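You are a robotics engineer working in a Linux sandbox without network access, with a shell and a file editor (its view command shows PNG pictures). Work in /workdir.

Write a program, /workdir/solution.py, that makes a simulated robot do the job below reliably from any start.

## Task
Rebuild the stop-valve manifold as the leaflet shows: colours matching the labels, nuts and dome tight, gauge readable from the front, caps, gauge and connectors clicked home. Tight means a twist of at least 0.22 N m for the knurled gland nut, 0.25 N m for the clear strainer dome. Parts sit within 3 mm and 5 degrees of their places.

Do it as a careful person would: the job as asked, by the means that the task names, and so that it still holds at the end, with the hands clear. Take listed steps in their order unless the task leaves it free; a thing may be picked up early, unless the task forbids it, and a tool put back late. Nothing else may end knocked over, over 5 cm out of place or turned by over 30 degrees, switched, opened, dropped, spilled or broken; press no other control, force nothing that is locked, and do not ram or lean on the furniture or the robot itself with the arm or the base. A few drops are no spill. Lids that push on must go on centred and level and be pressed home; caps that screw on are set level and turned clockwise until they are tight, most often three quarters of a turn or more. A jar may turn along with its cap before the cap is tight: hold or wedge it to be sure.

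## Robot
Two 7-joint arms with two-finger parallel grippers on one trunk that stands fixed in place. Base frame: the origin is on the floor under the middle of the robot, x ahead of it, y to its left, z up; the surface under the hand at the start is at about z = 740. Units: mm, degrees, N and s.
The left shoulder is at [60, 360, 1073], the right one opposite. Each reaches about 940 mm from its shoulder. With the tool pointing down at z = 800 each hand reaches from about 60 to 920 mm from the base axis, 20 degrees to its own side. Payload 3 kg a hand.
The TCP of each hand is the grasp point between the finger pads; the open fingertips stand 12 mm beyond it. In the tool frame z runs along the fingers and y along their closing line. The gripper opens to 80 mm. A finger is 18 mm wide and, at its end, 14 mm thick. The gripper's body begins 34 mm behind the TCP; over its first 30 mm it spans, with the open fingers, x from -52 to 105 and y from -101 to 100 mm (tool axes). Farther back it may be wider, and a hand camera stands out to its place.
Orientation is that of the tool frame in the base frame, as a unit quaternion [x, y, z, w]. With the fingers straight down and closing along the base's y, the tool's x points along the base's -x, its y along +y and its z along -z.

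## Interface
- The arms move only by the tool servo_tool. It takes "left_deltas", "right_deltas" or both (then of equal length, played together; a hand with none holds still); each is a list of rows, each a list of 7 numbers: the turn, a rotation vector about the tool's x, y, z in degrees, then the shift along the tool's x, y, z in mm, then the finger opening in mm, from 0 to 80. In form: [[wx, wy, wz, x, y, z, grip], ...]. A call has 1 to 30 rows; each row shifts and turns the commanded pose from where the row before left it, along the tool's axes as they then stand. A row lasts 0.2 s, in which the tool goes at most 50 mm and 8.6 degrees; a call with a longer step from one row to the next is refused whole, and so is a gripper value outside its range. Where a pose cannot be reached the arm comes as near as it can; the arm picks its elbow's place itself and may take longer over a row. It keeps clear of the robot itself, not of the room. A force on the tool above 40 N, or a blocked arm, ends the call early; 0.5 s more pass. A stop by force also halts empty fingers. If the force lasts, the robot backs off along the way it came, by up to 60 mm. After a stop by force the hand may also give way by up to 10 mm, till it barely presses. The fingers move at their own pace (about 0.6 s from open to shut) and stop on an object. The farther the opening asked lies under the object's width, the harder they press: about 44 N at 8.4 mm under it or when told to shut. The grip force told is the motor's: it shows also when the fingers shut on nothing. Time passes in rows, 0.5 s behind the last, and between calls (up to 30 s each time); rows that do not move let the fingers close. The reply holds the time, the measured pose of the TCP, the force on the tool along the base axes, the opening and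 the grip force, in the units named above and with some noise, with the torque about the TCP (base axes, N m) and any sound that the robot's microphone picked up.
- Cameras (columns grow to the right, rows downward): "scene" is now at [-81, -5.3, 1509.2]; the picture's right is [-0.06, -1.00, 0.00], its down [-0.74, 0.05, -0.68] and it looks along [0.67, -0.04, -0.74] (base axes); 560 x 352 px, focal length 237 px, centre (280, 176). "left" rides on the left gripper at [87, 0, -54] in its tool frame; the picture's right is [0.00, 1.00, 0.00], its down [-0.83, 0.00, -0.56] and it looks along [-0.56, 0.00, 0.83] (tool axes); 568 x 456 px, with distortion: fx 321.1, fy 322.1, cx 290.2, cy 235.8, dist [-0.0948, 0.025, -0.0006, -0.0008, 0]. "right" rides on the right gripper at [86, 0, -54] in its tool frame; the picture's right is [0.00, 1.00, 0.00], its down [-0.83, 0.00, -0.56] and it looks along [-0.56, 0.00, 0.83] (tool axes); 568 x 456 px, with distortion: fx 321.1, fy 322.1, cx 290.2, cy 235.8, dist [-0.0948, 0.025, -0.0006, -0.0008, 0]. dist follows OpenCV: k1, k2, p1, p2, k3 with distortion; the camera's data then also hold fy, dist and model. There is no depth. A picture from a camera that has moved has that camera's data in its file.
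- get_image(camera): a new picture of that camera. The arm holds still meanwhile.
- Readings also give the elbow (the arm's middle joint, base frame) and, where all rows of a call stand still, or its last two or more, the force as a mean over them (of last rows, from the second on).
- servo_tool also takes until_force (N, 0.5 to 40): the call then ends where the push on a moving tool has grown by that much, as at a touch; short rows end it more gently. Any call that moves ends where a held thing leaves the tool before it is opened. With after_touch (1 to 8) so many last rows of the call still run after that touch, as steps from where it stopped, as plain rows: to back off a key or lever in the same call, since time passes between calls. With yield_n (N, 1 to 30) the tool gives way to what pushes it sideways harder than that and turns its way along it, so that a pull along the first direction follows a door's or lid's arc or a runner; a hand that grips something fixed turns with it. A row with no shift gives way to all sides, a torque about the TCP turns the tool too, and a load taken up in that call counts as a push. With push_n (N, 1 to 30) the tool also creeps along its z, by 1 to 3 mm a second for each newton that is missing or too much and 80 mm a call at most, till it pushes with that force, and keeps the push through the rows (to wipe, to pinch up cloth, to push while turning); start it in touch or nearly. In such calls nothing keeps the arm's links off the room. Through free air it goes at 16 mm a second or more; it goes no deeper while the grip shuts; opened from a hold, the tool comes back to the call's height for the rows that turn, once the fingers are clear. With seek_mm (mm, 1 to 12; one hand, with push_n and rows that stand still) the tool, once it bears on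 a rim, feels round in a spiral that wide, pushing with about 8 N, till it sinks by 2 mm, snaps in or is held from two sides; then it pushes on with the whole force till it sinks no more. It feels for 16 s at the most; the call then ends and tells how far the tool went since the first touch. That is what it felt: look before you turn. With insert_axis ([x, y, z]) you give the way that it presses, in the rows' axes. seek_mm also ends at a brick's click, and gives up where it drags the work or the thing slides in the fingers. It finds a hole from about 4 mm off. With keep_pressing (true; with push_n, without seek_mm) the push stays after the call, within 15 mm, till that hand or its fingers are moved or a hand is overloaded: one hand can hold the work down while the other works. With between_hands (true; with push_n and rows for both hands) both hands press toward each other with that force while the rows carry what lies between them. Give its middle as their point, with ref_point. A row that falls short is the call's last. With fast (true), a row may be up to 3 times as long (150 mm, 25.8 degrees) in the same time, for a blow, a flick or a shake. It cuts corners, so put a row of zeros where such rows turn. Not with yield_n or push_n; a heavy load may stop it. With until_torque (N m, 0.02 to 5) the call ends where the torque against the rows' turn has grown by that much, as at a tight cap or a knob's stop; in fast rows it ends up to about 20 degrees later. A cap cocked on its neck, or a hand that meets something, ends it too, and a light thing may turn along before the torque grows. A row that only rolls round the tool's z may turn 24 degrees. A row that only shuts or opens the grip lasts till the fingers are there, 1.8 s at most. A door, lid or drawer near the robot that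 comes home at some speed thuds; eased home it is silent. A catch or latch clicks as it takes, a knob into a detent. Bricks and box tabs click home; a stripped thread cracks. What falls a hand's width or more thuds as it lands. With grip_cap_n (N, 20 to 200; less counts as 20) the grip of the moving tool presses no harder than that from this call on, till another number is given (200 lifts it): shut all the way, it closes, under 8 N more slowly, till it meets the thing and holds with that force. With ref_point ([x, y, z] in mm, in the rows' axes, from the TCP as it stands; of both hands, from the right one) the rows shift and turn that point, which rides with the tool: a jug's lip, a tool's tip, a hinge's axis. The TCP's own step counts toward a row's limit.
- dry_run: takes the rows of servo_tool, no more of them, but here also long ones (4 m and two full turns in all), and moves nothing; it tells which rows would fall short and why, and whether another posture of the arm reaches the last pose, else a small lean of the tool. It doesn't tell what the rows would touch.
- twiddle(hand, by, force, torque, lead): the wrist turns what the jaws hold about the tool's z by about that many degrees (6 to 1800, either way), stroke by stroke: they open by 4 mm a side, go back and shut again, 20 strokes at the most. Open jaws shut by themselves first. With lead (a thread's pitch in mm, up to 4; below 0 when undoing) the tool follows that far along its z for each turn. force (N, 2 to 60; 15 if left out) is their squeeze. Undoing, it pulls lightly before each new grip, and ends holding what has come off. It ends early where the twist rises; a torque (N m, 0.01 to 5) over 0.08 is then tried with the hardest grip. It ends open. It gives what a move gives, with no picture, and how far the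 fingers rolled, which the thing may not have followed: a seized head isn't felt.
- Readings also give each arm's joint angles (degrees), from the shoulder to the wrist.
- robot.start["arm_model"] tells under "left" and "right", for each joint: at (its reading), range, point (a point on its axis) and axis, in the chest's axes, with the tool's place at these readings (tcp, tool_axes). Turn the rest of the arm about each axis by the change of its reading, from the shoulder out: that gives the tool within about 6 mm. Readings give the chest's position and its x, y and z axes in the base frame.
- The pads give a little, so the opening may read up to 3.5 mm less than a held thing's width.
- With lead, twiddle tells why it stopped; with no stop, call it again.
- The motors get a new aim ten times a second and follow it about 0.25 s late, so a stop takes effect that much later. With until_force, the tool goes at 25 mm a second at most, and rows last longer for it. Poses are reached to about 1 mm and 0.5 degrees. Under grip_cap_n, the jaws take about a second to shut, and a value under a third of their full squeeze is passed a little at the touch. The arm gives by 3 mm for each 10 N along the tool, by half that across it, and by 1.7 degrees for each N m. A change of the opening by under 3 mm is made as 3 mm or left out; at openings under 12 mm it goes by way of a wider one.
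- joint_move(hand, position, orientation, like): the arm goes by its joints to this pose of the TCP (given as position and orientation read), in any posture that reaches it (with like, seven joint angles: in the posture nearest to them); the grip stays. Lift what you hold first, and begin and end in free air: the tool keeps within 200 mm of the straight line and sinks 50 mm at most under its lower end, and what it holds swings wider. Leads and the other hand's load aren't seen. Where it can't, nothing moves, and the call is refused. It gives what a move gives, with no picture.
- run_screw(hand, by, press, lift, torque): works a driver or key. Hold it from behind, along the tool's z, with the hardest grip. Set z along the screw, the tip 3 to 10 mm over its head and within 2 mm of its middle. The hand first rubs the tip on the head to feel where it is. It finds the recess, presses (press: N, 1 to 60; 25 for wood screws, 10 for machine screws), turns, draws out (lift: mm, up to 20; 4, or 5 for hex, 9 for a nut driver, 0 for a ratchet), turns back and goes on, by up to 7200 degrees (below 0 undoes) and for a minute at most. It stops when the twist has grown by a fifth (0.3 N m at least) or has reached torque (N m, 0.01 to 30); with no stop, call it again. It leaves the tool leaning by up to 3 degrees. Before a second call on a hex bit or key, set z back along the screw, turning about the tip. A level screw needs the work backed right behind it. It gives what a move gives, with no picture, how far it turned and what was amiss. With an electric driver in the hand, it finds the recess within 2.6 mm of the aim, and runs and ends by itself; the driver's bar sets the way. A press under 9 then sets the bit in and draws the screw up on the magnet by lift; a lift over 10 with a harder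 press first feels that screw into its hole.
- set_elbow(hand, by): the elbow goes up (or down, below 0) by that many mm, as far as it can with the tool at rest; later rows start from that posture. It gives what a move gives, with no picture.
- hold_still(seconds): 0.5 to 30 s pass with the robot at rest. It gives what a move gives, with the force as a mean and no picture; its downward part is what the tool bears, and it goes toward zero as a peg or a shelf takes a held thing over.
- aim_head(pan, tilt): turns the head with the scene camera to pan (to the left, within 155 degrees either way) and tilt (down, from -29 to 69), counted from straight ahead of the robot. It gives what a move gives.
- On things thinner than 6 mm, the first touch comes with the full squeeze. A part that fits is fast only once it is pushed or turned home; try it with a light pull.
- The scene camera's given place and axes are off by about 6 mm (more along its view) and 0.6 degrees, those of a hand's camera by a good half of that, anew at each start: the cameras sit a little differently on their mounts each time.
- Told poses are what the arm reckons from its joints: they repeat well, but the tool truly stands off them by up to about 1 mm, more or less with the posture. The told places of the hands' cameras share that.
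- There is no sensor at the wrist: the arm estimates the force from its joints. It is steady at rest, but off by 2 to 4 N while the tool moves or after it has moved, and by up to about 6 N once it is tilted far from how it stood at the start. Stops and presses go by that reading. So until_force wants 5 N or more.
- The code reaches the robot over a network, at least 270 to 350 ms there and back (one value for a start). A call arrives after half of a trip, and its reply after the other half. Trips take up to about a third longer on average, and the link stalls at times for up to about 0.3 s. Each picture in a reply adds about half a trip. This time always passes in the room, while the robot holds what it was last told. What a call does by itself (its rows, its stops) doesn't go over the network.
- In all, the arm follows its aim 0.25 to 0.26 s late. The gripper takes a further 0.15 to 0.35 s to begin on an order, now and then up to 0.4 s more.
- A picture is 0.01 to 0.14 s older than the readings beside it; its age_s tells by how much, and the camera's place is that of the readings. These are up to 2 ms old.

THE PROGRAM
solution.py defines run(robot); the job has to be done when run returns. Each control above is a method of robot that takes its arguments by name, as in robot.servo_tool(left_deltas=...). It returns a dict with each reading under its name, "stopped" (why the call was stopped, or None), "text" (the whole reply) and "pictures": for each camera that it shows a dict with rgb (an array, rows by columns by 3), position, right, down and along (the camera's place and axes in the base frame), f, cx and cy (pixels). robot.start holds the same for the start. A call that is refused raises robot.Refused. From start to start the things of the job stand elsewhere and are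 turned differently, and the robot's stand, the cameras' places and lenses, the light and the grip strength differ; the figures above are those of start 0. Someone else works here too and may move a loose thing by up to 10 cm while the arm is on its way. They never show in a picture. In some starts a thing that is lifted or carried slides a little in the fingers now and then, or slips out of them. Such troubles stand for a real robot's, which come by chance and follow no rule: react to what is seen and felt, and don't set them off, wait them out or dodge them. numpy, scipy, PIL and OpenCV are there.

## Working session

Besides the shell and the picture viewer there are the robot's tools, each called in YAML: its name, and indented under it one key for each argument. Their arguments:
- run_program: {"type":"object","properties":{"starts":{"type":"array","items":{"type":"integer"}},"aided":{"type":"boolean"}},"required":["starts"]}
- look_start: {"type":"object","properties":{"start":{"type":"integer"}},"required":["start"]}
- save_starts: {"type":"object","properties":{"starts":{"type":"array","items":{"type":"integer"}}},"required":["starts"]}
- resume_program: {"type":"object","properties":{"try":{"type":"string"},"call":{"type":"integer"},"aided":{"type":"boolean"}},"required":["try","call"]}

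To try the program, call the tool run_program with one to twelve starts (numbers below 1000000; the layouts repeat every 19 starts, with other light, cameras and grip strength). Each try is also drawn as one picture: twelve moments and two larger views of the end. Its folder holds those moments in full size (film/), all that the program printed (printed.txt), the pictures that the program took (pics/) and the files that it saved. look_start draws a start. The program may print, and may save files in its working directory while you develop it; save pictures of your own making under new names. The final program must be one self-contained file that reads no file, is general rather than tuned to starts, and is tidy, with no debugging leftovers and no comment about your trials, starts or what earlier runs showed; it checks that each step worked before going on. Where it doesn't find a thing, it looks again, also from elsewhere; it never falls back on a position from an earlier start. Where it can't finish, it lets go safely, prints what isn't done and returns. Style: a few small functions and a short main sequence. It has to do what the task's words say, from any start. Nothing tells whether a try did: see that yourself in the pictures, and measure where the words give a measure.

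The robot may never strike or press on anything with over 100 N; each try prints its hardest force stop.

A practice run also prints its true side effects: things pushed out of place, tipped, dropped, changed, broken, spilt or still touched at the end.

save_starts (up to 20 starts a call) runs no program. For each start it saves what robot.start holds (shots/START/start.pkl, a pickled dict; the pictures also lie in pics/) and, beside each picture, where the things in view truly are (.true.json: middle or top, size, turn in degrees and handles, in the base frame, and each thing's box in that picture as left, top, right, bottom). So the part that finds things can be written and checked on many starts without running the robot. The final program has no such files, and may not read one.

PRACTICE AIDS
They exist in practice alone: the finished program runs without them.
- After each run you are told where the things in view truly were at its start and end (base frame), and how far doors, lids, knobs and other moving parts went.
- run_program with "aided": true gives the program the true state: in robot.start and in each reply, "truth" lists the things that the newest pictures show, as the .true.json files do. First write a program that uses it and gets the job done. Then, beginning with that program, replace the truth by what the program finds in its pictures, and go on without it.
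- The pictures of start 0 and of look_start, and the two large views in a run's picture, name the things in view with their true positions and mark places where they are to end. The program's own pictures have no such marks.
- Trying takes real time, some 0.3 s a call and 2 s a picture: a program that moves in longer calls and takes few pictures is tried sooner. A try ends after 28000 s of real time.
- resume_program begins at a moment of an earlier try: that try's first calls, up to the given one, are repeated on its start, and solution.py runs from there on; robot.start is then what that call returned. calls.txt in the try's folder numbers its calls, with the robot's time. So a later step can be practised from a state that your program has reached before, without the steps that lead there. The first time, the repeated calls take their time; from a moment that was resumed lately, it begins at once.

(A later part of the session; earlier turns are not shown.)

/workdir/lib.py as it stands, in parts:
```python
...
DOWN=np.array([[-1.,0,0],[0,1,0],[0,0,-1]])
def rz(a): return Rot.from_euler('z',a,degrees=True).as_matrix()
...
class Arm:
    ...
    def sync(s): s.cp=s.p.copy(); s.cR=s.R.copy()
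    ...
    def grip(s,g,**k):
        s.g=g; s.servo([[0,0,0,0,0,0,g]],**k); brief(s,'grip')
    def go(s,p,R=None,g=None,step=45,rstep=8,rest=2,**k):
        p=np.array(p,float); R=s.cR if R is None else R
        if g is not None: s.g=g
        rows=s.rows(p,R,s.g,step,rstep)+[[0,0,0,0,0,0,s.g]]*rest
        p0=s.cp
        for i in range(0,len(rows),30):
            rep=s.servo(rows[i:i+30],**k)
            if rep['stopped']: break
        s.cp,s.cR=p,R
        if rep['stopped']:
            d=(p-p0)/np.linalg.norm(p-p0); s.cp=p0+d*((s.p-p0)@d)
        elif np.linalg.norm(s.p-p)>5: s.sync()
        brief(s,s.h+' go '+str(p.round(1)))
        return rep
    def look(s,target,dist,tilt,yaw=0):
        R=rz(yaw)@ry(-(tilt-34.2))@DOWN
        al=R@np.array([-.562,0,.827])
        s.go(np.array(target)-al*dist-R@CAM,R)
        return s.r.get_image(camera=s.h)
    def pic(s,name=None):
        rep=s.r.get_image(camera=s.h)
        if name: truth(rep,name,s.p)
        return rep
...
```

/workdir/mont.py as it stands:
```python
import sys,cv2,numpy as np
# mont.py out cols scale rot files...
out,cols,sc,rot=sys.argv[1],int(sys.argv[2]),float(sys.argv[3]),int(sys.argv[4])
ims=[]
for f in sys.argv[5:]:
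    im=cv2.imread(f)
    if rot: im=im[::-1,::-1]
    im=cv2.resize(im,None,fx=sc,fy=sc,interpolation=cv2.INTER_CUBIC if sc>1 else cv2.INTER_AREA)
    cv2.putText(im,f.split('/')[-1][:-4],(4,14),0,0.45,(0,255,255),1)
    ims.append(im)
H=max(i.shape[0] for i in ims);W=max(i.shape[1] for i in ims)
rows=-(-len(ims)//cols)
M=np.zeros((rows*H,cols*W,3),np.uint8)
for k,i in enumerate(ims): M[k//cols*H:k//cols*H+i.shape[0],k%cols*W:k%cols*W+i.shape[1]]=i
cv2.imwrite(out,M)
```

```bash
cd /workdir; d=$(ls -d runs/*|tail -1); cat $d/printed.txt | cut -c1-420; python3 mont.py pics/a.png 5 0.65 1 $(ls $d/pics/*.png | grep -v /000_ | tail -25)
```

```text
left go [ 450.  400. 1050.] t 1.9 p [ 450.  400. 1050.] rv [0.  0.  0.1] F [-0.7, -0.7, -0.7] T [0.08, -0.09, -0.04] gap 80.0 0.2 
right go [514. -95. 880.] t 4.5 p [513.5 -95.1 879.6] rv [0.  0.2 0. ] F [1.1, -0.4, 1.1] T [0.06, -0.16, 0.07] gap 35.8 0.1 
right go [514. -95. 806.] t 6.3 p [513.5 -95.1 806.2] rv [0.  0.2 0. ] F [1.5, 0.9, 0.5] T [-0.07, 0.08, 0.24] gap 35.8 0.0 
right go [514. -95. 776.] t 8.7 p [514.  -94.8 776.4] rv [0.  0.2 0. ] F [2.1, -0.3, 0.8] T [0.2, 0.26, 0.19] gap 35.8 0.2 
grip t 10.6 p [514.  -94.8 776.5] rv [0.  0.2 0. ] F [2.1, -0.2, 1.1] T [0.21, 0.26, 0.18] gap 12.8 43.9 
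right go [514. -95. 900.] t 12.5 p [513.9 -95.  899.8] rv [0.  0.2 0. ] F [1.0, 1.6, 0.7] T [-0.11, 0.02, -0.03] gap 12.8 43.8 
   TRUTH {'name': 'red valve cartridge', 'centre': [513.0, -95.0, 890.0], 'yaw': -81.0, 'tilt': 1, 'foot_top_z': [863.0, 918.0]}
right go [700.3  37.9 900. ] t 15.4 p [699.8  37.7 899.3] rv [0.  0.2 0. ] F [0.7, 0.8, 0.3] T [0.03, -0.07, 0.12] gap 12.8 43.8 
right go [700.3  37.9 881. ] t 16.9 p [700.1  37.9 880.4] rv [0.  0.2 0. ] F [1.0, 0.4, 1.4] T [0.08, -0.12, 0.25] gap 12.8 44.2 
right go [700.3  37.9 846. ] t 19.3 p [700.4  37.8 845.7] rv [0.  0.2 0. ] F [1.0, 0.4, 0.7] T [0.0, 0.1, 0.29] gap 12.8 44.0 
   TRUTH {'name': 'red valve cartridge', 'centre': [700.0, 38.0, 837.0], 'yaw': -81.0, 'tilt': 0, 'foot_top_z': [809.0, 864.0]}
right go [700.3  37.9 815. ] t 23.5 p [701.   38.3 822.5] rv [0.  0.2 0. ] F [2.1, 1.0, 2.6] T [-0.06, 0.18, 0.26] gap 12.8 44.3 ["stopped in row 14 (right hand): the force on the tool changed by as much as was asked; the commanded pose now lies on the row's line, as far along as the tool got"]
   TRUTH {'name': 'red valve cartridge', 'centre': [701.0, 38.0, 813.0], 'yaw': -81.0, 'tilt': 0, 'foot_top_z': [786.0, 840.0]}
grip t 25.6 p [700.   38.3 822.4] rv [0.  0.2 0. ] F [1.0, 0.8, 1.4] T [-0.01, 0.14, 0.26] gap 29.8 0.1 
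right go [700.3  37.9 900. ] t 27.2 p [700.1  38.3 900.1] rv [0.  0.2 0. ] F [1.7, 1.6, 0.6] T [-0.03, 0.1, 0.17] gap 29.8 0.1 
   TRUTH {'name': 'red valve cartridge', 'centre': [701.0, 38.0, 813.0], 'yaw': -81.0, 'tilt': 0, 'foot_top_z': [786.0, 840.0]}
right go [ 450. -400. 1050.] t 31.4 p [ 448.5 -399.9 1050.1] rv [0.  0.1 0. ] F [1.7, 1.6, 0.5] T [-0.17, 0.1, 0.07] gap 29.8 0.1 
left go [514. 197. 880.] t 34.0 p [513.7 196.8 879.8] rv [0.  0.  0.1] F [-1.5, 0.9, -0.8] T [-0.05, -0.12, 0.08] gap 54.1 0.1 
left go [514. 197. 789.] t 35.9 p [513.9 197.1 788.8] rv [0. 0. 0.] F [-0.7, 0.1, 0.0] T [-0.07, 0.1, 0.28] gap 54.1 0.1 
left go [514. 197. 759.] t 38.3 p [513.7 196.7 758.8] rv [0. 0. 0.] F [-0.3, 0.4, -0.5] T [-0.16, -0.03, 0.04] gap 54.1 0.0 
grip t 40.7 p [513.7 196.7 758.8] rv [0. 0. 0.] F [-0.2, 0.4, -0.4] T [-0.16, -0.04, 0.04] gap 37.1 44.1 
left go [514. 197. 900.] t 42.8 p [513.9 196.8 899.4] rv [0. 0. 0.] F [0.4, 0.1, -1.7] T [-0.03, 0.01, 0.13] gap 37.1 44.4 
   TRUTH {'name': 'knurled gland nut', 'centre': [514.0, 197.0, 888.0], 'yaw': -106.0, 'tilt': 0, 'foot_top_z': [881.0, 896.0]}
left go [700.3  37.9 900. ] t 45.7 p [700.   37.8 899.9] rv [0. 0. 0.] F [-1.8, 0.0, -1.5] T [0.05, -0.03, -0.04] gap 37.1 43.6 
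left go [700.3  37.9 900. ] t 47.1 p [699.9  38.  899.9] rv [0. 0. 0.] F [-1.8, 0.1, -1.3] T [0.05, -0.02, -0.04] gap 37.1 43.6 
left go [700.3  37.9 865. ] t 49.5 p [700.1  37.8 864.2] rv [0. 0. 0.] F [-0.2, 0.5, 0.7] T [-0.1, 0.08, 0.17] gap 37.1 44.4 
   TRUTH {'name': 'knurled gland nut', 'centre': [700.0, 38.0, 853.0], 'yaw': -106.0, 'tilt': 0, 'foot_top_z': [846.0, 861.0]}
left go [700.3  37.9 800. ] t 55.9 p [700.4  38.1 818.8] rv [0.  0.  0.1] F [0.5, 0.2, 0.7] T [-0.12, 0.15, 0.12] gap 37.1 43.6 ["stopped in row 25 (left hand): the force on the tool changed by as much as was asked; the commanded pose now lies on the row's line, as far along as the tool got"]
   TRUTH {'name': 'knurled gland nut', 'centre': [701.0, 38.0, 807.0], 'yaw': -105.0, 'tilt': 0, 'foot_top_z': [800.0, 815.0]}
twiddle t 101.0 p [701.4  38.1 815.8] rv [ -0.4  -0.4 179.9] F [-0.4, -1.0, -0.4] T [0.04, 0.01, 0.08] gap 57.0 0.1 ['fingers rolled: 720.0', 'strokes: 5']
   TRUTH {'name': 'knurled gland nut', 'centre': [701.0, 38.0, 804.0], 'yaw': -102.0, 'tilt': 0, 'foot_top_z': [797.0, 812.0]}
twiddle t 163.1 p [700.5  37.8 815.9] rv [   0.7    1.  -115.7] F [-0.6, -0.3, -0.4] T [0.11, -0.2, -0.07] gap 57.0 0.0 ['fingers rolled: 533.0', 'strokes: 6', 'stopped: the twist at the wrist rose to the torque asked for']
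   TRUTH {'name': 'knurled gland nut', 'centre': [701.0, 39.0, 803.0], 'yaw': -125.0, 'tilt': 0, 'foot_top_z': [795.0, 810.0]}
left go [700.3  37.9 900. ] t 167.8 p [700.5  37.7 899.9] rv [-0.1  0.2  0.1] F [-0.6, 0.6, -0.4] T [-0.06, 0.07, 0.09] gap 60.2 0.1 
   TRUTH {'name': 'knurled gland nut', 'centre': [701.0, 39.0, 803.0], 'yaw': -125.0, 'tilt': 0, 'foot_top_z': [795.0, 810.0]}
left go [ 450.  400. 1050.] t 171.8 p [ 448.4  398.8 1050.7] rv [-0.1  0.1  0.1] F [-0.1, -0.3, -1.4] T [-0.05, 0.06, 0.18] gap 60.2 0.2 
right go [ 500. -278.  880.] t 174.0 p [ 498.6 -277.2  880.1] rv [0.  0.2 0. ] F [2.3, 0.4, 0.6] T [0.02, 0.05, 0.07] gap 59.8 0.1 
right go [ 500. -278.  784.] t 175.9 p [ 497.9 -277.2  784.3] rv [0.  0.2 0. ] F [0.9, 0.1, 0.4] T [-0.05, -0.03, 0.2] gap 59.8 0.1 
right go [ 500. -278.  754.] t 178.2 p [ 498.  -277.3  754.1] rv [0.  0.2 0. ] F [1.0, -0.6, 0.9] T [0.17, 0.12, 0.27] gap 59.8 0.1 
grip t 180.7 p [ 497.9 -277.3  754.2] rv [0.  0.2 0. ] F [1.0, -0.5, 0.8] T [0.17, 0.13, 0.27] gap 42.9 43.8 
right go [ 500. -278.  900.] t 182.7 p [ 498.  -277.5  900.2] rv [0.  0.2 0. ] F [1.5, 1.1, 0.3] T [-0.13, 0.36, 0.11] gap 42.9 43.9 
   TRUTH {'name': 'black handwheel', 'centre': [500.0, -278.0, 892.0], 'yaw': 137.0, 'tilt': 0, 'foot_top_z': [886.0, 898.0]}
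right go [700.3  37.9 900. ] t 186.4 p [698.7  38.8 898.8] rv [0.  0.2 0. ] F [-0.2, 0.7, -0.2] T [-0.12, -0.19, 0.14] gap 42.9 44.2 
right go [700.3  37.9 895. ] t 187.8 p [699.   38.4 894.6] rv [0.  0.2 0. ] F [0.8, 1.1, 0.0] T [-0.11, -0.03, 0.13] gap 42.9 44.4 
right go [700.3  37.9 860. ] t 190.3 p [698.9  38.2 858.9] rv [0.  0.1 0. ] F [0.8, 2.3, 0.9] T [-0.32, -0.03, 0.19] gap 42.9 43.7 
   TRUTH {'name': 'black handwheel', 'centre': [701.0, 38.0, 851.0], 'yaw': 137.0, 'tilt': 0, 'foot_top_z': [845.0, 857.0]}
right go [700.3  37.9 825. ] t 193.9 p [698.5  38.4 844.6] rv [0.  0.2 0. ] F [1.1, 1.6, 0.4] T [-0.2, 0.1, 0.27] gap 42.9 44.1 ["stopped in row 11 (right hand): the force on the tool changed by as much as was asked; the commanded pose now lies on the row's line, as far along as the tool got"]
   TRUTH {'name': 'black handwheel', 'centre': [701.0, 38.0, 836.0], 'yaw': 137.0, 'tilt': 0, 'foot_top_z': [830.0, 842.0]}
grip t 195.7 p [698.5  38.5 844.8] rv [0.  0.2 0. ] F [1.5, 1.5, 0.6] T [-0.22, 0.11, 0.28] gap 59.8 0.1 
right go [700.3  37.9 900. ] t 197.3 p [699.3  38.4 900.4] rv [0.  0.2 0. ] F [0.2, 1.3, -0.1] T [0.08, -0.02, 0.11] gap 59.8 0.0 
   TRUTH {'name': 'black handwheel', 'centre': [701.0, 38.0, 826.0], 'yaw': 137.0, 'tilt': 0, 'foot_top_z': [820.0, 832.0]}
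right go [576. -41. 880.] t 199.8 p [574.4 -40.6 880.4] rv [0.  0.2 0. ] F [1.6, 0.9, 1.2] T [-0.09, 0.09, 0.16] gap 34.9 0.2 
right go [576. -41. 784.] t 201.7 p [574.2 -40.5 784.1] rv [0.  0.2 0. ] F [0.5, -0.1, 0.3] T [-0.13, -0.14, 0.12] gap 34.9 0.0 
right go [576. -41. 754.] t 204.1 p [574.  -40.5 754.5] rv [0.  0.2 0. ] F [0.0, 0.4, -0.1] T [0.0, -0.05, 0.24] gap 34.9 0.0 
grip t 206.1 p [574.  -40.6 754.6] rv [0.  0.2 0. ] F [-0.1, 0.3, -0.2] T [0.03, -0.02, 0.23] gap 17.9 44.0 
right go [576. -41. 900.] t 208.2 p [574.6 -40.1 900.5] rv [0.  0.2 0. ] F [0.5, -1.1, 0.1] T [0.01, -0.06, 0.18] gap 17.9 44.3 
   TRUTH {'name': 'blue index cap', 'centre': [577.0, -40.0, 893.0], 'yaw': -85.0, 'tilt': 0, 'foot_top_z': [886.0, 900.0]}
right go [700.3  37.9 900. ] t 210.7 p [699.2  39.  899.6] rv [0.  0.2 0. ] F [0.1, 0.2, 0.2] T [-0.07, -0.08, 0.25] gap 17.9 43.7 
right go [700.3  37.9 895. ] t 212.2 p [699.1  38.6 895.3] rv [0.  0.2 0. ] F [0.6, 0.4, 0.2] T [-0.15, -0.04, 0.29] gap 17.9 44.8 
right go [700.3  37.9 860. ] t 214.7 p [699.5  38.6 860.3] rv [0.  0.2 0. ] F [2.6, 1.2, 0.9] T [-0.19, 0.21, 0.36] gap 17.9 43.9 
   TRUTH {'name': 'blue index cap', 'centre': [701.0, 38.0, 853.0], 'yaw': -85.0, 'tilt': 0, 'foot_top_z': [846.0, 860.0]}
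right go [700.3  37.9 835. ] t 217.6 p [699.1  38.1 852.9] rv [0.  0.2 0. ] F [1.9, 1.5, 0.7] T [-0.23, 0.08, 0.34] gap 17.9 44.3 ["stopped in row 7 (right hand): the force on the tool changed by as much as was asked; the commanded pose now lies on the row's line, as far along as the tool got"]
   TRUTH {'name': 'blue index cap', 'centre': [701.0, 38.0, 846.0], 'yaw': -85.0, 'tilt': 0, 'foot_top_z': [839.0, 853.0]}
right go [700.3  37.9 835. ] t 222.0 p [700.   38.6 850.9] rv [0.  0.2 0. ] F [1.7, 1.2, 0.2] T [-0.21, 0.08, 0.23] gap 17.9 43.7 ["stopped in row 15 (right hand): the force on the tool changed by as much as was asked; the commanded pose now lies on the row's line, as far along as the tool got"]
   TRUTH {'name': 'blue index cap', 'centre': [702.0, 38.0, 844.0], 'yaw': -81.0, 'tilt': 14, 'foot_top_z': [835.0, 854.0]}
grip t 224.1 p [699.   38.6 851.1] rv [0.  0.2 0. ] F [1.8, 1.4, 0.3] T [-0.17, 0.14, 0.27] gap 40.0 0.0 
right go [700.3  37.9 900. ] t 225.8 p [698.9  38.4 900.6] rv [0.  0.2 0. ] F [1.1, 1.3, 0.1] T [-0.11, 0.09, 0.02] gap 40.0 0.0 
   TRUTH {'name': 'blue index cap', 'centre': [700.0, 38.0, 841.0], 'yaw': -81.0, 'tilt': 0, 'foot_top_z': [834.0, 848.0]}
```

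View /workdir/pics/a.png

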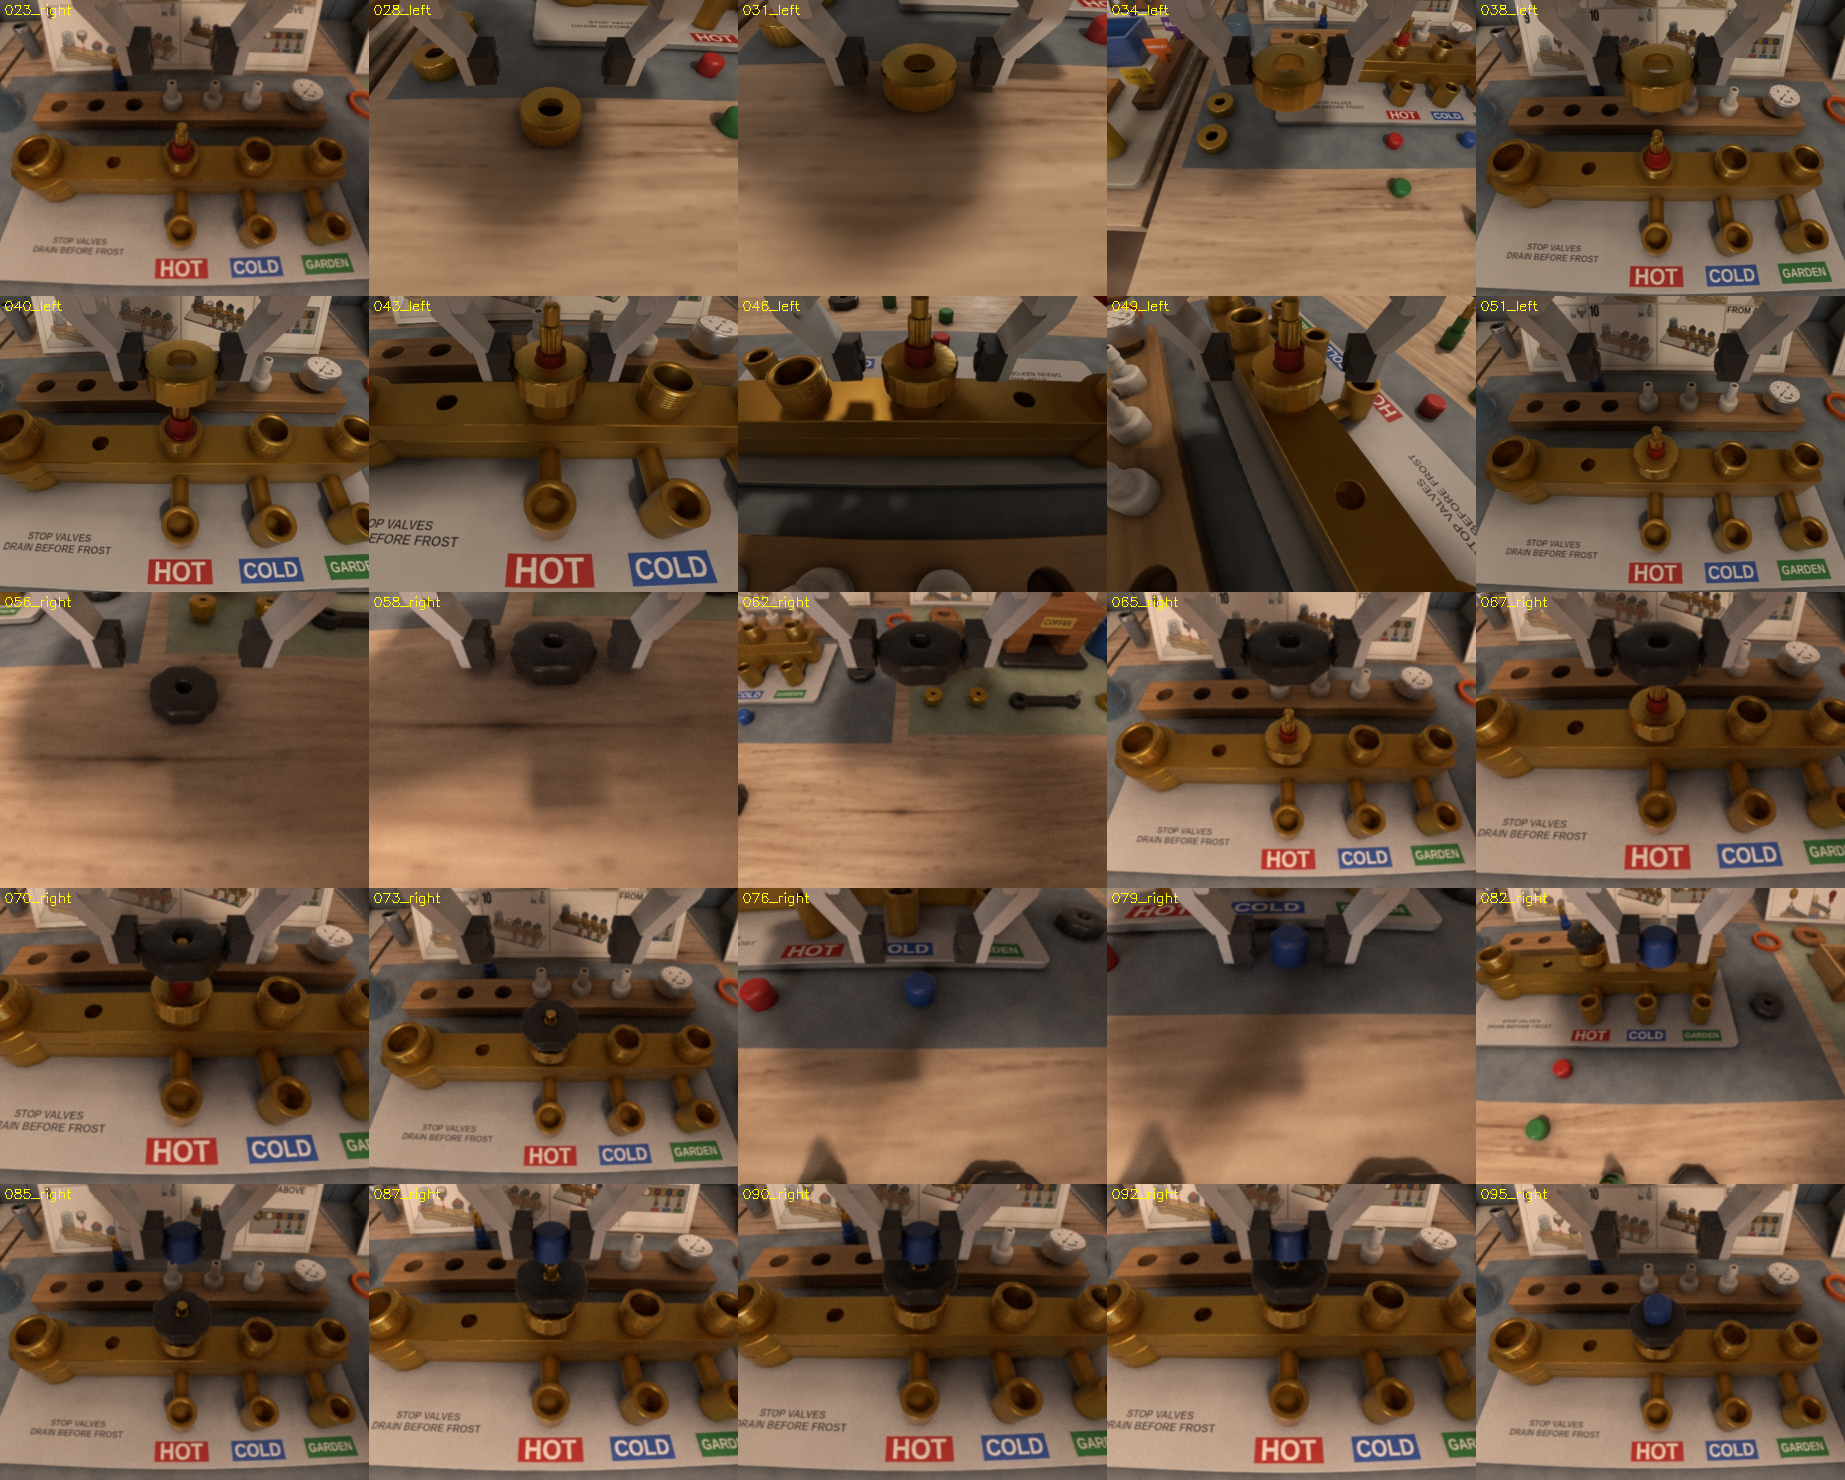

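```bash
cd /workdir; python3 - <<'E'
s=open('lib.py').read()
s=s.replace("""        elif np.linalg.norm(s.p-p)>5: s.sync()
""","""        elif np.linalg.norm(s.p-p)>5: s.sync()
        elif rest and not k: s.cp=s.cp+(s.p-s.cp)*(.7 if np.linalg.norm(s.p-s.cp)<.8 else 1)
""")
s+='''
def pick(A,xy,z,w,name,R=DOWN,g=0,**k):
    A.go([*xy,890],R,g=w+16); A.go([*xy,z+30]); A.go([*xy,z],step=10); A.pic(); A.grip(g,**k); A.pic(name); A.go([*xy,910]); A.pic(name)
def put(A,xy,z0,z1,name,f=6,R=DOWN):
    A.go([*xy,max(910,z0+45)],R); A.go([*xy,z0+35]); A.pic(); A.go([*xy,z0],step=12); A.pic(name); A.go([*xy,z1],step=2,until_force=f); A.pic(name)
'''
open('lib.py','w').write(s)
E
cat > solution.py <<'E'
import sys; sys.path.insert(0,'/workdir')
from lib import *
def run(robot):
    L=Arm(robot,'left'); R=Arm(robot,'right')
    V=[700.3,37.9]; D=[700.3,167.9]
    R.go([*V,880],DOWN,g=0); R.grip(0); R.go([*V,865]); 
    for f in (6,12,18,25):
        R.go([*V,850],step=1,until_force=f); R.pic('blue index'); R.go([*V,866])
    R.go([*V,920]); R.pic('blue index')
    R.go([818,-240,890],DOWN,g=66); R.go([818,-240,790]); R.go([818,-240,753.5],step=10); R.pic('ring')
    for g in (54,51,48): R.grip(g); R.pic('ring')
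    R.go([818,-240,890]); R.pic('ring'); put(R,[440,100],765,745,'ring'); R.grip(66); R.go([440,100,900]); R.pic('ring')
    R.go([550,-150,1050],DOWN,g=80)
    L.go([450,253,1100],DOWN,g=80)
    L.look([550,-150,1110],260,90,-90)
    R.go([550,-150,1050],rz(-90)@DOWN); L.pic()
    R.go([550,-150,1110],rz(-90)@DOWN); L.pic()
    R.go([550,-80,1110],rz(90)@DOWN); L.pic()
    R.go([550,-80,1110],rz(90)@DOWN,g=20); R.grip(20); L.pic()
    R.go([550,-120,1110],DOWN); L.pic()
    R.go([450,-400,1050],DOWN)
E
```

```text
(no output)
```

resume_program:
  try: "runs/006_start0"
  call: 80
  aided: true

```text
start 0: the program ran to its end; ended at 321 s after 55 calls; force stops 0; side effects: none; picture: runs/007_start0/film.png
truly, at the start (base frame, mm): red valve cartridge middle [514.0, -95.0, 767.0], turned -82.0 degrees; black handwheel middle [500.0, -278.0, 746.0], turned 137.0 degrees; blue valve cartridge middle [854.0, 127.0, 767.0], turned -119.0 degrees; black handwheel middle [665.0, -189.0, 746.0], turned -126.0 degrees; green valve cartridge middle [468.0, -3.0, 767.0], turned 99.0 degrees; black handwheel middle [460.0, -71.0, 746.0], turned -93.0 degrees; orange sealing ring middle [818.0, -240.0, 744.0], turned 17.0 degrees; gauze strainer middle [949.0, 304.0, 768.0], turned -41.0 degrees; knurled gland nut middle [514.0, 197.0, 747.0], turned -106.0 degrees; red index cap middle [574.0, 63.0, 747.0], turned -85.0 degrees; white hose connector middle [798.0, 48.0, 771.0], turned -90.0 degrees; knurled gland nut middle [574.0, 289.0, 747.0], turned -91.0 degrees; blue index cap middle [576.0, -41.0, 747.0], turned -85.0 degrees; white hose connector middle [798.0, -2.0, 771.0], turned -90.0 degrees; knurled gland nut middle [633.0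, 290.0, 747.0], turned -81.0 degrees; green index cap middle [511.0, 74.0, 747.0], turned -108.0 degrees
truly, at the end (base frame, mm): black handwheel middle [701.0, 38.0, 826.0], turned 137.0 degrees; blue valve cartridge middle [854.0, 127.0, 767.0], turned -119.0 degrees; black handwheel middle [665.0, -189.0, 746.0], turned -126.0 degrees; green valve cartridge middle [468.0, -3.0, 767.0], turned 99.0 degrees; black handwheel middle [460.0, -71.0, 746.0], turned -93.0 degrees; orange sealing ring middle [750.0, -235.0, 744.0], turned 12.0 degrees; gauze strainer middle [949.0, 304.0, 768.0], turned -41.0 degrees; knurled gland nut middle [701.0, 39.0, 803.0], turned -125.0 degrees; white hose connector middle [798.0, 48.0, 771.0], turned -90.0 degrees; knurled gland nut middle [574.0, 289.0, 747.0], turned -91.0 degrees; white hose connector middle [798.0, -2.0, 771.0], turned -90.0 degrees; knurled gland nut middle [633.0, 290.0, 747.0], turned -81.0 degrees; white hose connector middle [798.0, -52.0, 771.0], turned -90.0 degrees; clear strainer dome middle [795.0, 285.0, 767.0], turned -46.0 degrees; pressure gauge middle [798.0, -117.0, 768.0], turned -90.0 degrees; brass thumb nut middle [603.0, -357.0, 749.0], turned -90.0 degrees
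 268.4 p [ 818.3 -239.8  753.3] rv [-0.2  0.2  0.2] F [1.1, 0.6, 0.4] T [-0.04, 0.15, 0.26] gap 48.3 0.0 
right go [ 818. -240.  890.] t 271.0 p [ 817.6 -240.1  890.9] rv [-0.2  0.2  0.2] F [0.6, 0.0, 0.4] T [-0.12, -0.15, 0.1] gap 48.3 0.1 
right go [440. 100. 910.] t 275.3 p [439.7  99.5 910.1] rv [0.3 0.  0. ] F [1.1, 0.1, 0.1] T [-0.04, -0.04, 0.08] gap 48.3 0.2 
right go [440. 100. 800.] t 277.1 p [440.2 100.1 800.2] rv [0.2 0.  0. ] F [0.1, 0.1, 0.8] T [0.04, -0.04, 0.2] gap 48.3 0.1 
right go [440. 100. 765.] t 279.5 p [440.3 100.5 765. ] rv [0.3 0.  0. ] F [0.8, 0.8, 1.1] T [0.07, 0.1, 0.22] gap 48.3 0.0 
right go [440. 100. 745.] t 282.9 p [440.3 100.6 752.4] rv [0.2 0.  0. ] F [0.5, 0.9, 1.5] T [-0.03, -0.21, 0.28] gap 48.3 0.0 ["stopped in row 10 (right hand): the force on the tool changed by as much as was asked; the commanded pose now lies on the row's line, as far along as the tool got"]
grip t 285.0 p [440.3 100.6 752.5] rv [0.2 0.  0. ] F [0.4, 0.9, 1.3] T [-0.02, -0.19, 0.27] gap 66.2 0.0 
right go [440. 100. 900.] t 287.1 p [440.2 100.  899.9] rv [0.2 0.  0. ] F [-0.2, 0.6, 0.4] T [0.0, -0.03, -0.05] gap 66.2 0.1 
right go [ 550. -150. 1050.] t 290.3 p [ 550.3 -150.5 1049.3] rv [0.2 0.  0. ] F [0.7, 0.9, 1.0] T [-0.02, 0.14, 0.09] gap 80.0 0.2 
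left go [ 450.  253. 1100.] t 292.3 p [ 449.6  253.1 1099.9] rv [-0.1  0.2  0.1] F [-1.2, 1.5, -0.1] T [-0.05, -0.11, -0.11] gap 80.0 0.1 
left go [ 550.    16.7 1151.2] t 296.2 p [ 550.5   16.9 1151.2] rv [-43.4 -43.9 -82.2] F [-2.4, 0.6, 2.6] T [-0.06, -0.31, -0.09] gap 80.0 0.0 
right go [ 550. -150. 1050.] t 300.4 p [ 550.3 -150.  1050.1] rv [ -0.1   0.1 -90.1] F [1.8, 1.0, -0.3] T [-0.17, 0.03, 0.01] gap 80.0 0.0 
right go [ 550. -150. 1110.] t 302.7 p [ 550.2 -150.  1110.6] rv [ -0.1   0.1 -90. ] F [-0.5, 0.5, -0.1] T [0.07, -0.12, 0.11] gap 80.0 0.1 
right go [ 550.  -80. 1110.] t 309.2 p [ 550.   -80.  1110.3] rv [ 0.4  0.1 90. ] F [0.0, 0.3, 1.6] T [0.09, -0.16, 0.26] gap 80.0 0.1 
right go [ 550.  -80. 1110.] t 312.2 p [ 550.1  -80.1 1110.4] rv [ 0.4  0.1 89.8] F [0.0, 0.3, 1.5] T [0.1, -0.16, 0.28] gap 19.8 0.0 
grip t 313.3 p [ 550.1  -80.1 1110.4] rv [ 0.4  0.1 89.8] F [0.0, 0.3, 1.6] T [0.1, -0.15, 0.27] gap 19.8 0.0 
right go [ 550. -120. 1110.] t 317.5 p [ 550.4 -120.  1110.4] rv [-0.2  0.   0. ] F [1.1, 1.9, 0.7] T [-0.4, 0.09, 0.17] gap 19.8 0.0 
right go [ 450. -400. 1050.] t 320.7 p [ 449.8 -400.3 1049.8] rv [-0.1  0.   0. ] F [1.1, -0.1, 0.3] T [0.08, 0.07, 0.11] gap 19.8 0.1
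```

```bash
cd /workdir; d=$(ls -d runs/*|tail -1); cat $d/printed.txt | cut -c1-330 | head -45; python3 mont.py pics/a.png 5 0.65 1 $(ls $d/pics/*right.png | grep -v /000_ | tail -15);  python3 mont.py pics/b.png 3 1 1 $(ls $d/pics/*left.png | grep -v /000_ | tail -6)
```

```text
right go [700.3  37.9 880. ] t 227.7 p [700.3  38.3 879.6] rv [0.  0.2 0. ] F [0.6, 1.5, 0.9] T [-0.11, 0.17, 0.04] gap 0.0 34.1 
grip t 228.8 p [700.3  38.3 879.8] rv [0.  0.2 0. ] F [0.6, 1.7, 0.9] T [-0.12, 0.14, 0.04] gap 0.0 34.4 
right go [700.3  37.9 865. ] t 230.3 p [700.2  38.2 865. ] rv [0.  0.2 0. ] F [1.6, 0.8, 0.6] T [-0.02, 0.22, 0.03] gap 0.0 34.3 
right go [700.3  37.9 850. ] t 233.6 p [700.7  37.9 859.8] rv [0.  0.2 0. ] F [1.4, 1.0, 1.0] T [-0.07, 0.26, -0.03] gap 0.0 33.4 ['heard: snap', "stopped in row 12 (right hand): the force on the tool changed by as much as was asked; the commanded pose now lies on the row's line, as far along as the tool got"]
   TRUTH {'name': 'blue index cap', 'centre': [700.0, 38.0, 841.0], 'yaw': -81.0, 'tilt': 0, 'foot_top_z': [834.0, 848.0]}
right go [700.3  37.9 866. ] t 235.5 p [700.4  37.7 865.6] rv [0.  0.2 0. ] F [1.3, 1.2, -0.1] T [-0.09, 0.16, 0.01] gap 0.0 34.1 
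right go [700.3  37.9 850. ] t 239.1 p [700.7  37.6 859.7] rv [0.  0.2 0. ] F [0.4, 1.1, 0.8] T [0.07, -0.01, 0.08] gap 0.0 33.8 ["stopped in row 13 (right hand): the force on the tool changed by as much as was asked; the commanded pose now lies on the row's line, as far along as the tool got"]
   TRUTH {'name': 'blue index cap', 'centre': [700.0, 38.0, 841.0], 'yaw': -81.0, 'tilt': 0, 'foot_top_z': [834.0, 848.0]}
right go [700.3  37.9 866. ] t 241.0 p [700.6  37.6 865.5] rv [0.  0.2 0. ] F [1.4, 1.0, 0.2] T [0.15, -0.02, 0.0] gap 0.0 33.3 
right go [700.3  37.9 850. ] t 245.2 p [700.6  37.3 859.6] rv [0.  0.2 0. ] F [1.8, 0.0, 1.7] T [0.23, 0.05, 0.2] gap 0.0 34.7 ["stopped in row 17 (right hand): the force on the tool changed by as much as was asked; the commanded pose now lies on the row's line, as far along as the tool got"]
   TRUTH {'name': 'blue index cap', 'centre': [700.0, 38.0, 841.0], 'yaw': -81.0, 'tilt': 0, 'foot_top_z': [834.0, 848.0]}
right go [700.3  37.9 866. ] t 247.2 p [700.9  37.5 865.4] rv [0.  0.2 0. ] F [1.6, 0.7, 0.1] T [0.04, 0.03, 0.06] gap 0.0 34.1 
right go [700.3  37.9 850. ] t 251.6 p [701.   37.5 859.7] rv [0.1 0.  0. ] F [-6.7, -4.4, 18.0] T [-0.06, 0.28, 0.2] gap 0.0 34.1 
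   TRUTH {'name': 'blue index cap', 'centre': [701.0, 38.0, 841.0], 'yaw': -81.0, 'tilt': 0, 'foot_top_z': [833.0, 848.0]}
right go [700.3  37.9 866. ] t 253.5 p [700.9  37.5 859.7] rv [0. 0. 0.] F [0.5, -0.8, 7.5] T [0.0, 0.18, 0.18] gap 0.0 33.7 
right go [700.3  37.9 920. ] t 255.2 p [699.9  38.5 916.6] rv [0.  0.2 0. ] F [0.0, 0.0, -0.7] T [-0.03, 0.02, 0.35] gap 0.0 34.0 
   TRUTH {'name': 'blue index cap', 'centre': [700.0, 38.0, 841.0], 'yaw': -81.0, 'tilt': 0, 'foot_top_z': [834.0, 848.0]}
right go [ 818. -240.  890.] t 258.3 p [ 817.7 -240.7  889. ] rv [-0.2  0.2  0.2] F [0.6, 0.3, 0.3] T [-0.07, 0.05, 0.28] gap 66.2 0.0 
right go [ 818. -240.  790.] t 260.4 p [ 818.2 -239.3  789.9] rv [-0.2  0.2  0.2] F [1.4, 0.6, 0.3] T [-0.01, 0.16, 0.13] gap 66.2 0.1 
right go [ 818.  -240.   753.5] t 262.4 p [ 818.3 -239.9  753.2] rv [-0.2  0.2  0.2] F [1.1, 0.6, 0.3] T [-0.04, 0.15, 0.27] gap 66.2 0.0 
grip t 264.3 p [ 818.3 -239.8  753.3] rv [-0.2  0.2  0.2] F [1.0, 0.6, 0.3] T [-0.03, 0.14, 0.27] gap 54.4 0.1 
grip t 266.3 p [ 818.3 -239.8  753.3] rv [-0.2  0.2  0.2] F [1.0, 0.7, 0.4] T [-0.06, 0.13, 0.27] gap 51.2 0.1 
grip t 268.4 p [ 818.3 -239.8  753.3] rv [-0.2  0.2  0.2] F [1.1, 0.6, 0.4] T [-0.04, 0.15, 0.26] gap 48.3 0.0 
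right go [ 818. -240.  890.] t 271.0 p [ 817.6 -240.1  890.9] rv [-0.2  0.2  0.2] F [0.6, 0.0, 0.4] T [-0.12, -0.15, 0.1] gap 48.3 0.1 
right go [440. 100. 910.] t 275.3 p [439.7  99.5 910.1] rv [0.3 0.  0. ] F [1.1, 0.1, 0.1] T [-0.04, -0.04, 0.08] gap 48.3 0.2 
right go [440. 100. 800.] t 277.1 p [440.2 100.1 800.2] rv [0.2 0.  0. ] F [0.1, 0.1, 0.8] T [0.04, -0.04, 0.2] gap 48.3 0.1 
right go [440. 100. 765.] t 279.5 p [440.3 100.5 765. ] rv [0.3 0.  0. ] F [0.8, 0.8, 1.1] T [0.07, 0.1, 0.22] gap 48.3 0.0 
right go [440. 100. 745.] t 282.9 p [440.3 100.6 752.4] rv [0.2 0.  0. ] F [0.5, 0.9, 1.5] T [-0.03, -0.21, 0.28] gap 48.3 0.0 ["stopped in row 10 (right hand): the force on the tool changed by as much as was asked; the commanded pose now lies on the row's line, as far along as the tool got"]
grip t 285.0 p [440.3 100.6 752.5] rv [0.2 0.  0. ] F [0.4, 0.9, 1.3] T [-0.02, -0.19, 0.27] gap 66.2 0.0 
right go [440. 100. 900.] t 287.1 p [440.2 100.  899.9] rv [0.2 0.  0. ] F [-0.2, 0.6, 0.4] T [0.0, -0.03, -0.05] gap 66.2 0.1 
right go [ 550. -150. 1050.] t 290.3 p [ 550.3 -150.5 1049.3] rv [0.2 0.  0. ] F [0.7, 0.9, 1.0] T [-0.02, 0.14, 0.09] gap 80.0 0.2 
left go [ 450.  253. 1100.] t 292.3 p [ 449.6  253.1 1099.9] rv [-0.1  0.2  0.1] F [-1.2, 1.5, -0.1] T [-0.05, -0.11, -0.11] gap 80.0 0.1 
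left go [ 550.    16.7 1151.2] t 296.2 p [ 550.5   16.9 1151.2] rv [-43.4 -43.9 -82.2] F [-2.4, 0.6, 2.6] T [-0.06, -0.31, -0.09] gap 80.0 0.0 
right go [ 550. -150. 1050.] t 300.4 p [ 550.3 -150.  1050.1] rv [ -0.1   0.1 -90.1] F [1.8, 1.0, -0.3] T [-0.17, 0.03, 0.01] gap 80.0 0.0 
right go [ 550. -150. 1110.] t 302.7 p [ 550.2 -150.  1110.6] rv [ -0.1   0.1 -90. ] F [-0.5, 0.5, -0.1] T [0.07, -0.12, 0.11] gap 80.0 0.1 
right go [ 550.  -80. 1110.] t 309.2 p [ 550.   -80.  1110.3] rv [ 0.4  0.1 90. ] F [0.0, 0.3, 1.6] T [0.09, -0.16, 0.26] gap 80.0 0.1 
right go [ 550.  -80. 1110.] t 312.2 p [ 550.1  -80.1 1110.4] rv [ 0.4  0.1 89.8] F [0.0, 0.3, 1.5] T [0.1, -0.16, 0.28] gap 19.8 0.0 
grip t 313.3 p [ 550.1  -80.1 1110.4] rv [ 0.4  0.1 89.8] F [0.0, 0.3, 1.6] T [0.1, -0.15, 0.27] gap 19.8 0.0 
right go [ 550. -120. 1110.] t 317.5 p [ 550.4 -120.  1110.4] rv [-0.2  0.   0. ] F [1.1, 1.9, 0.7] T [-0.4, 0.09, 0.17] gap 19.8 0.0 
right go [ 450. -400. 1050.] t 320.7 p [ 449.8 -400.3 1049.8] rv [-0.1  0.   0. ] F [1.1, -0.1, 0.3] T [0.08, 0.07, 0.11] gap 19.8 0.1 
```

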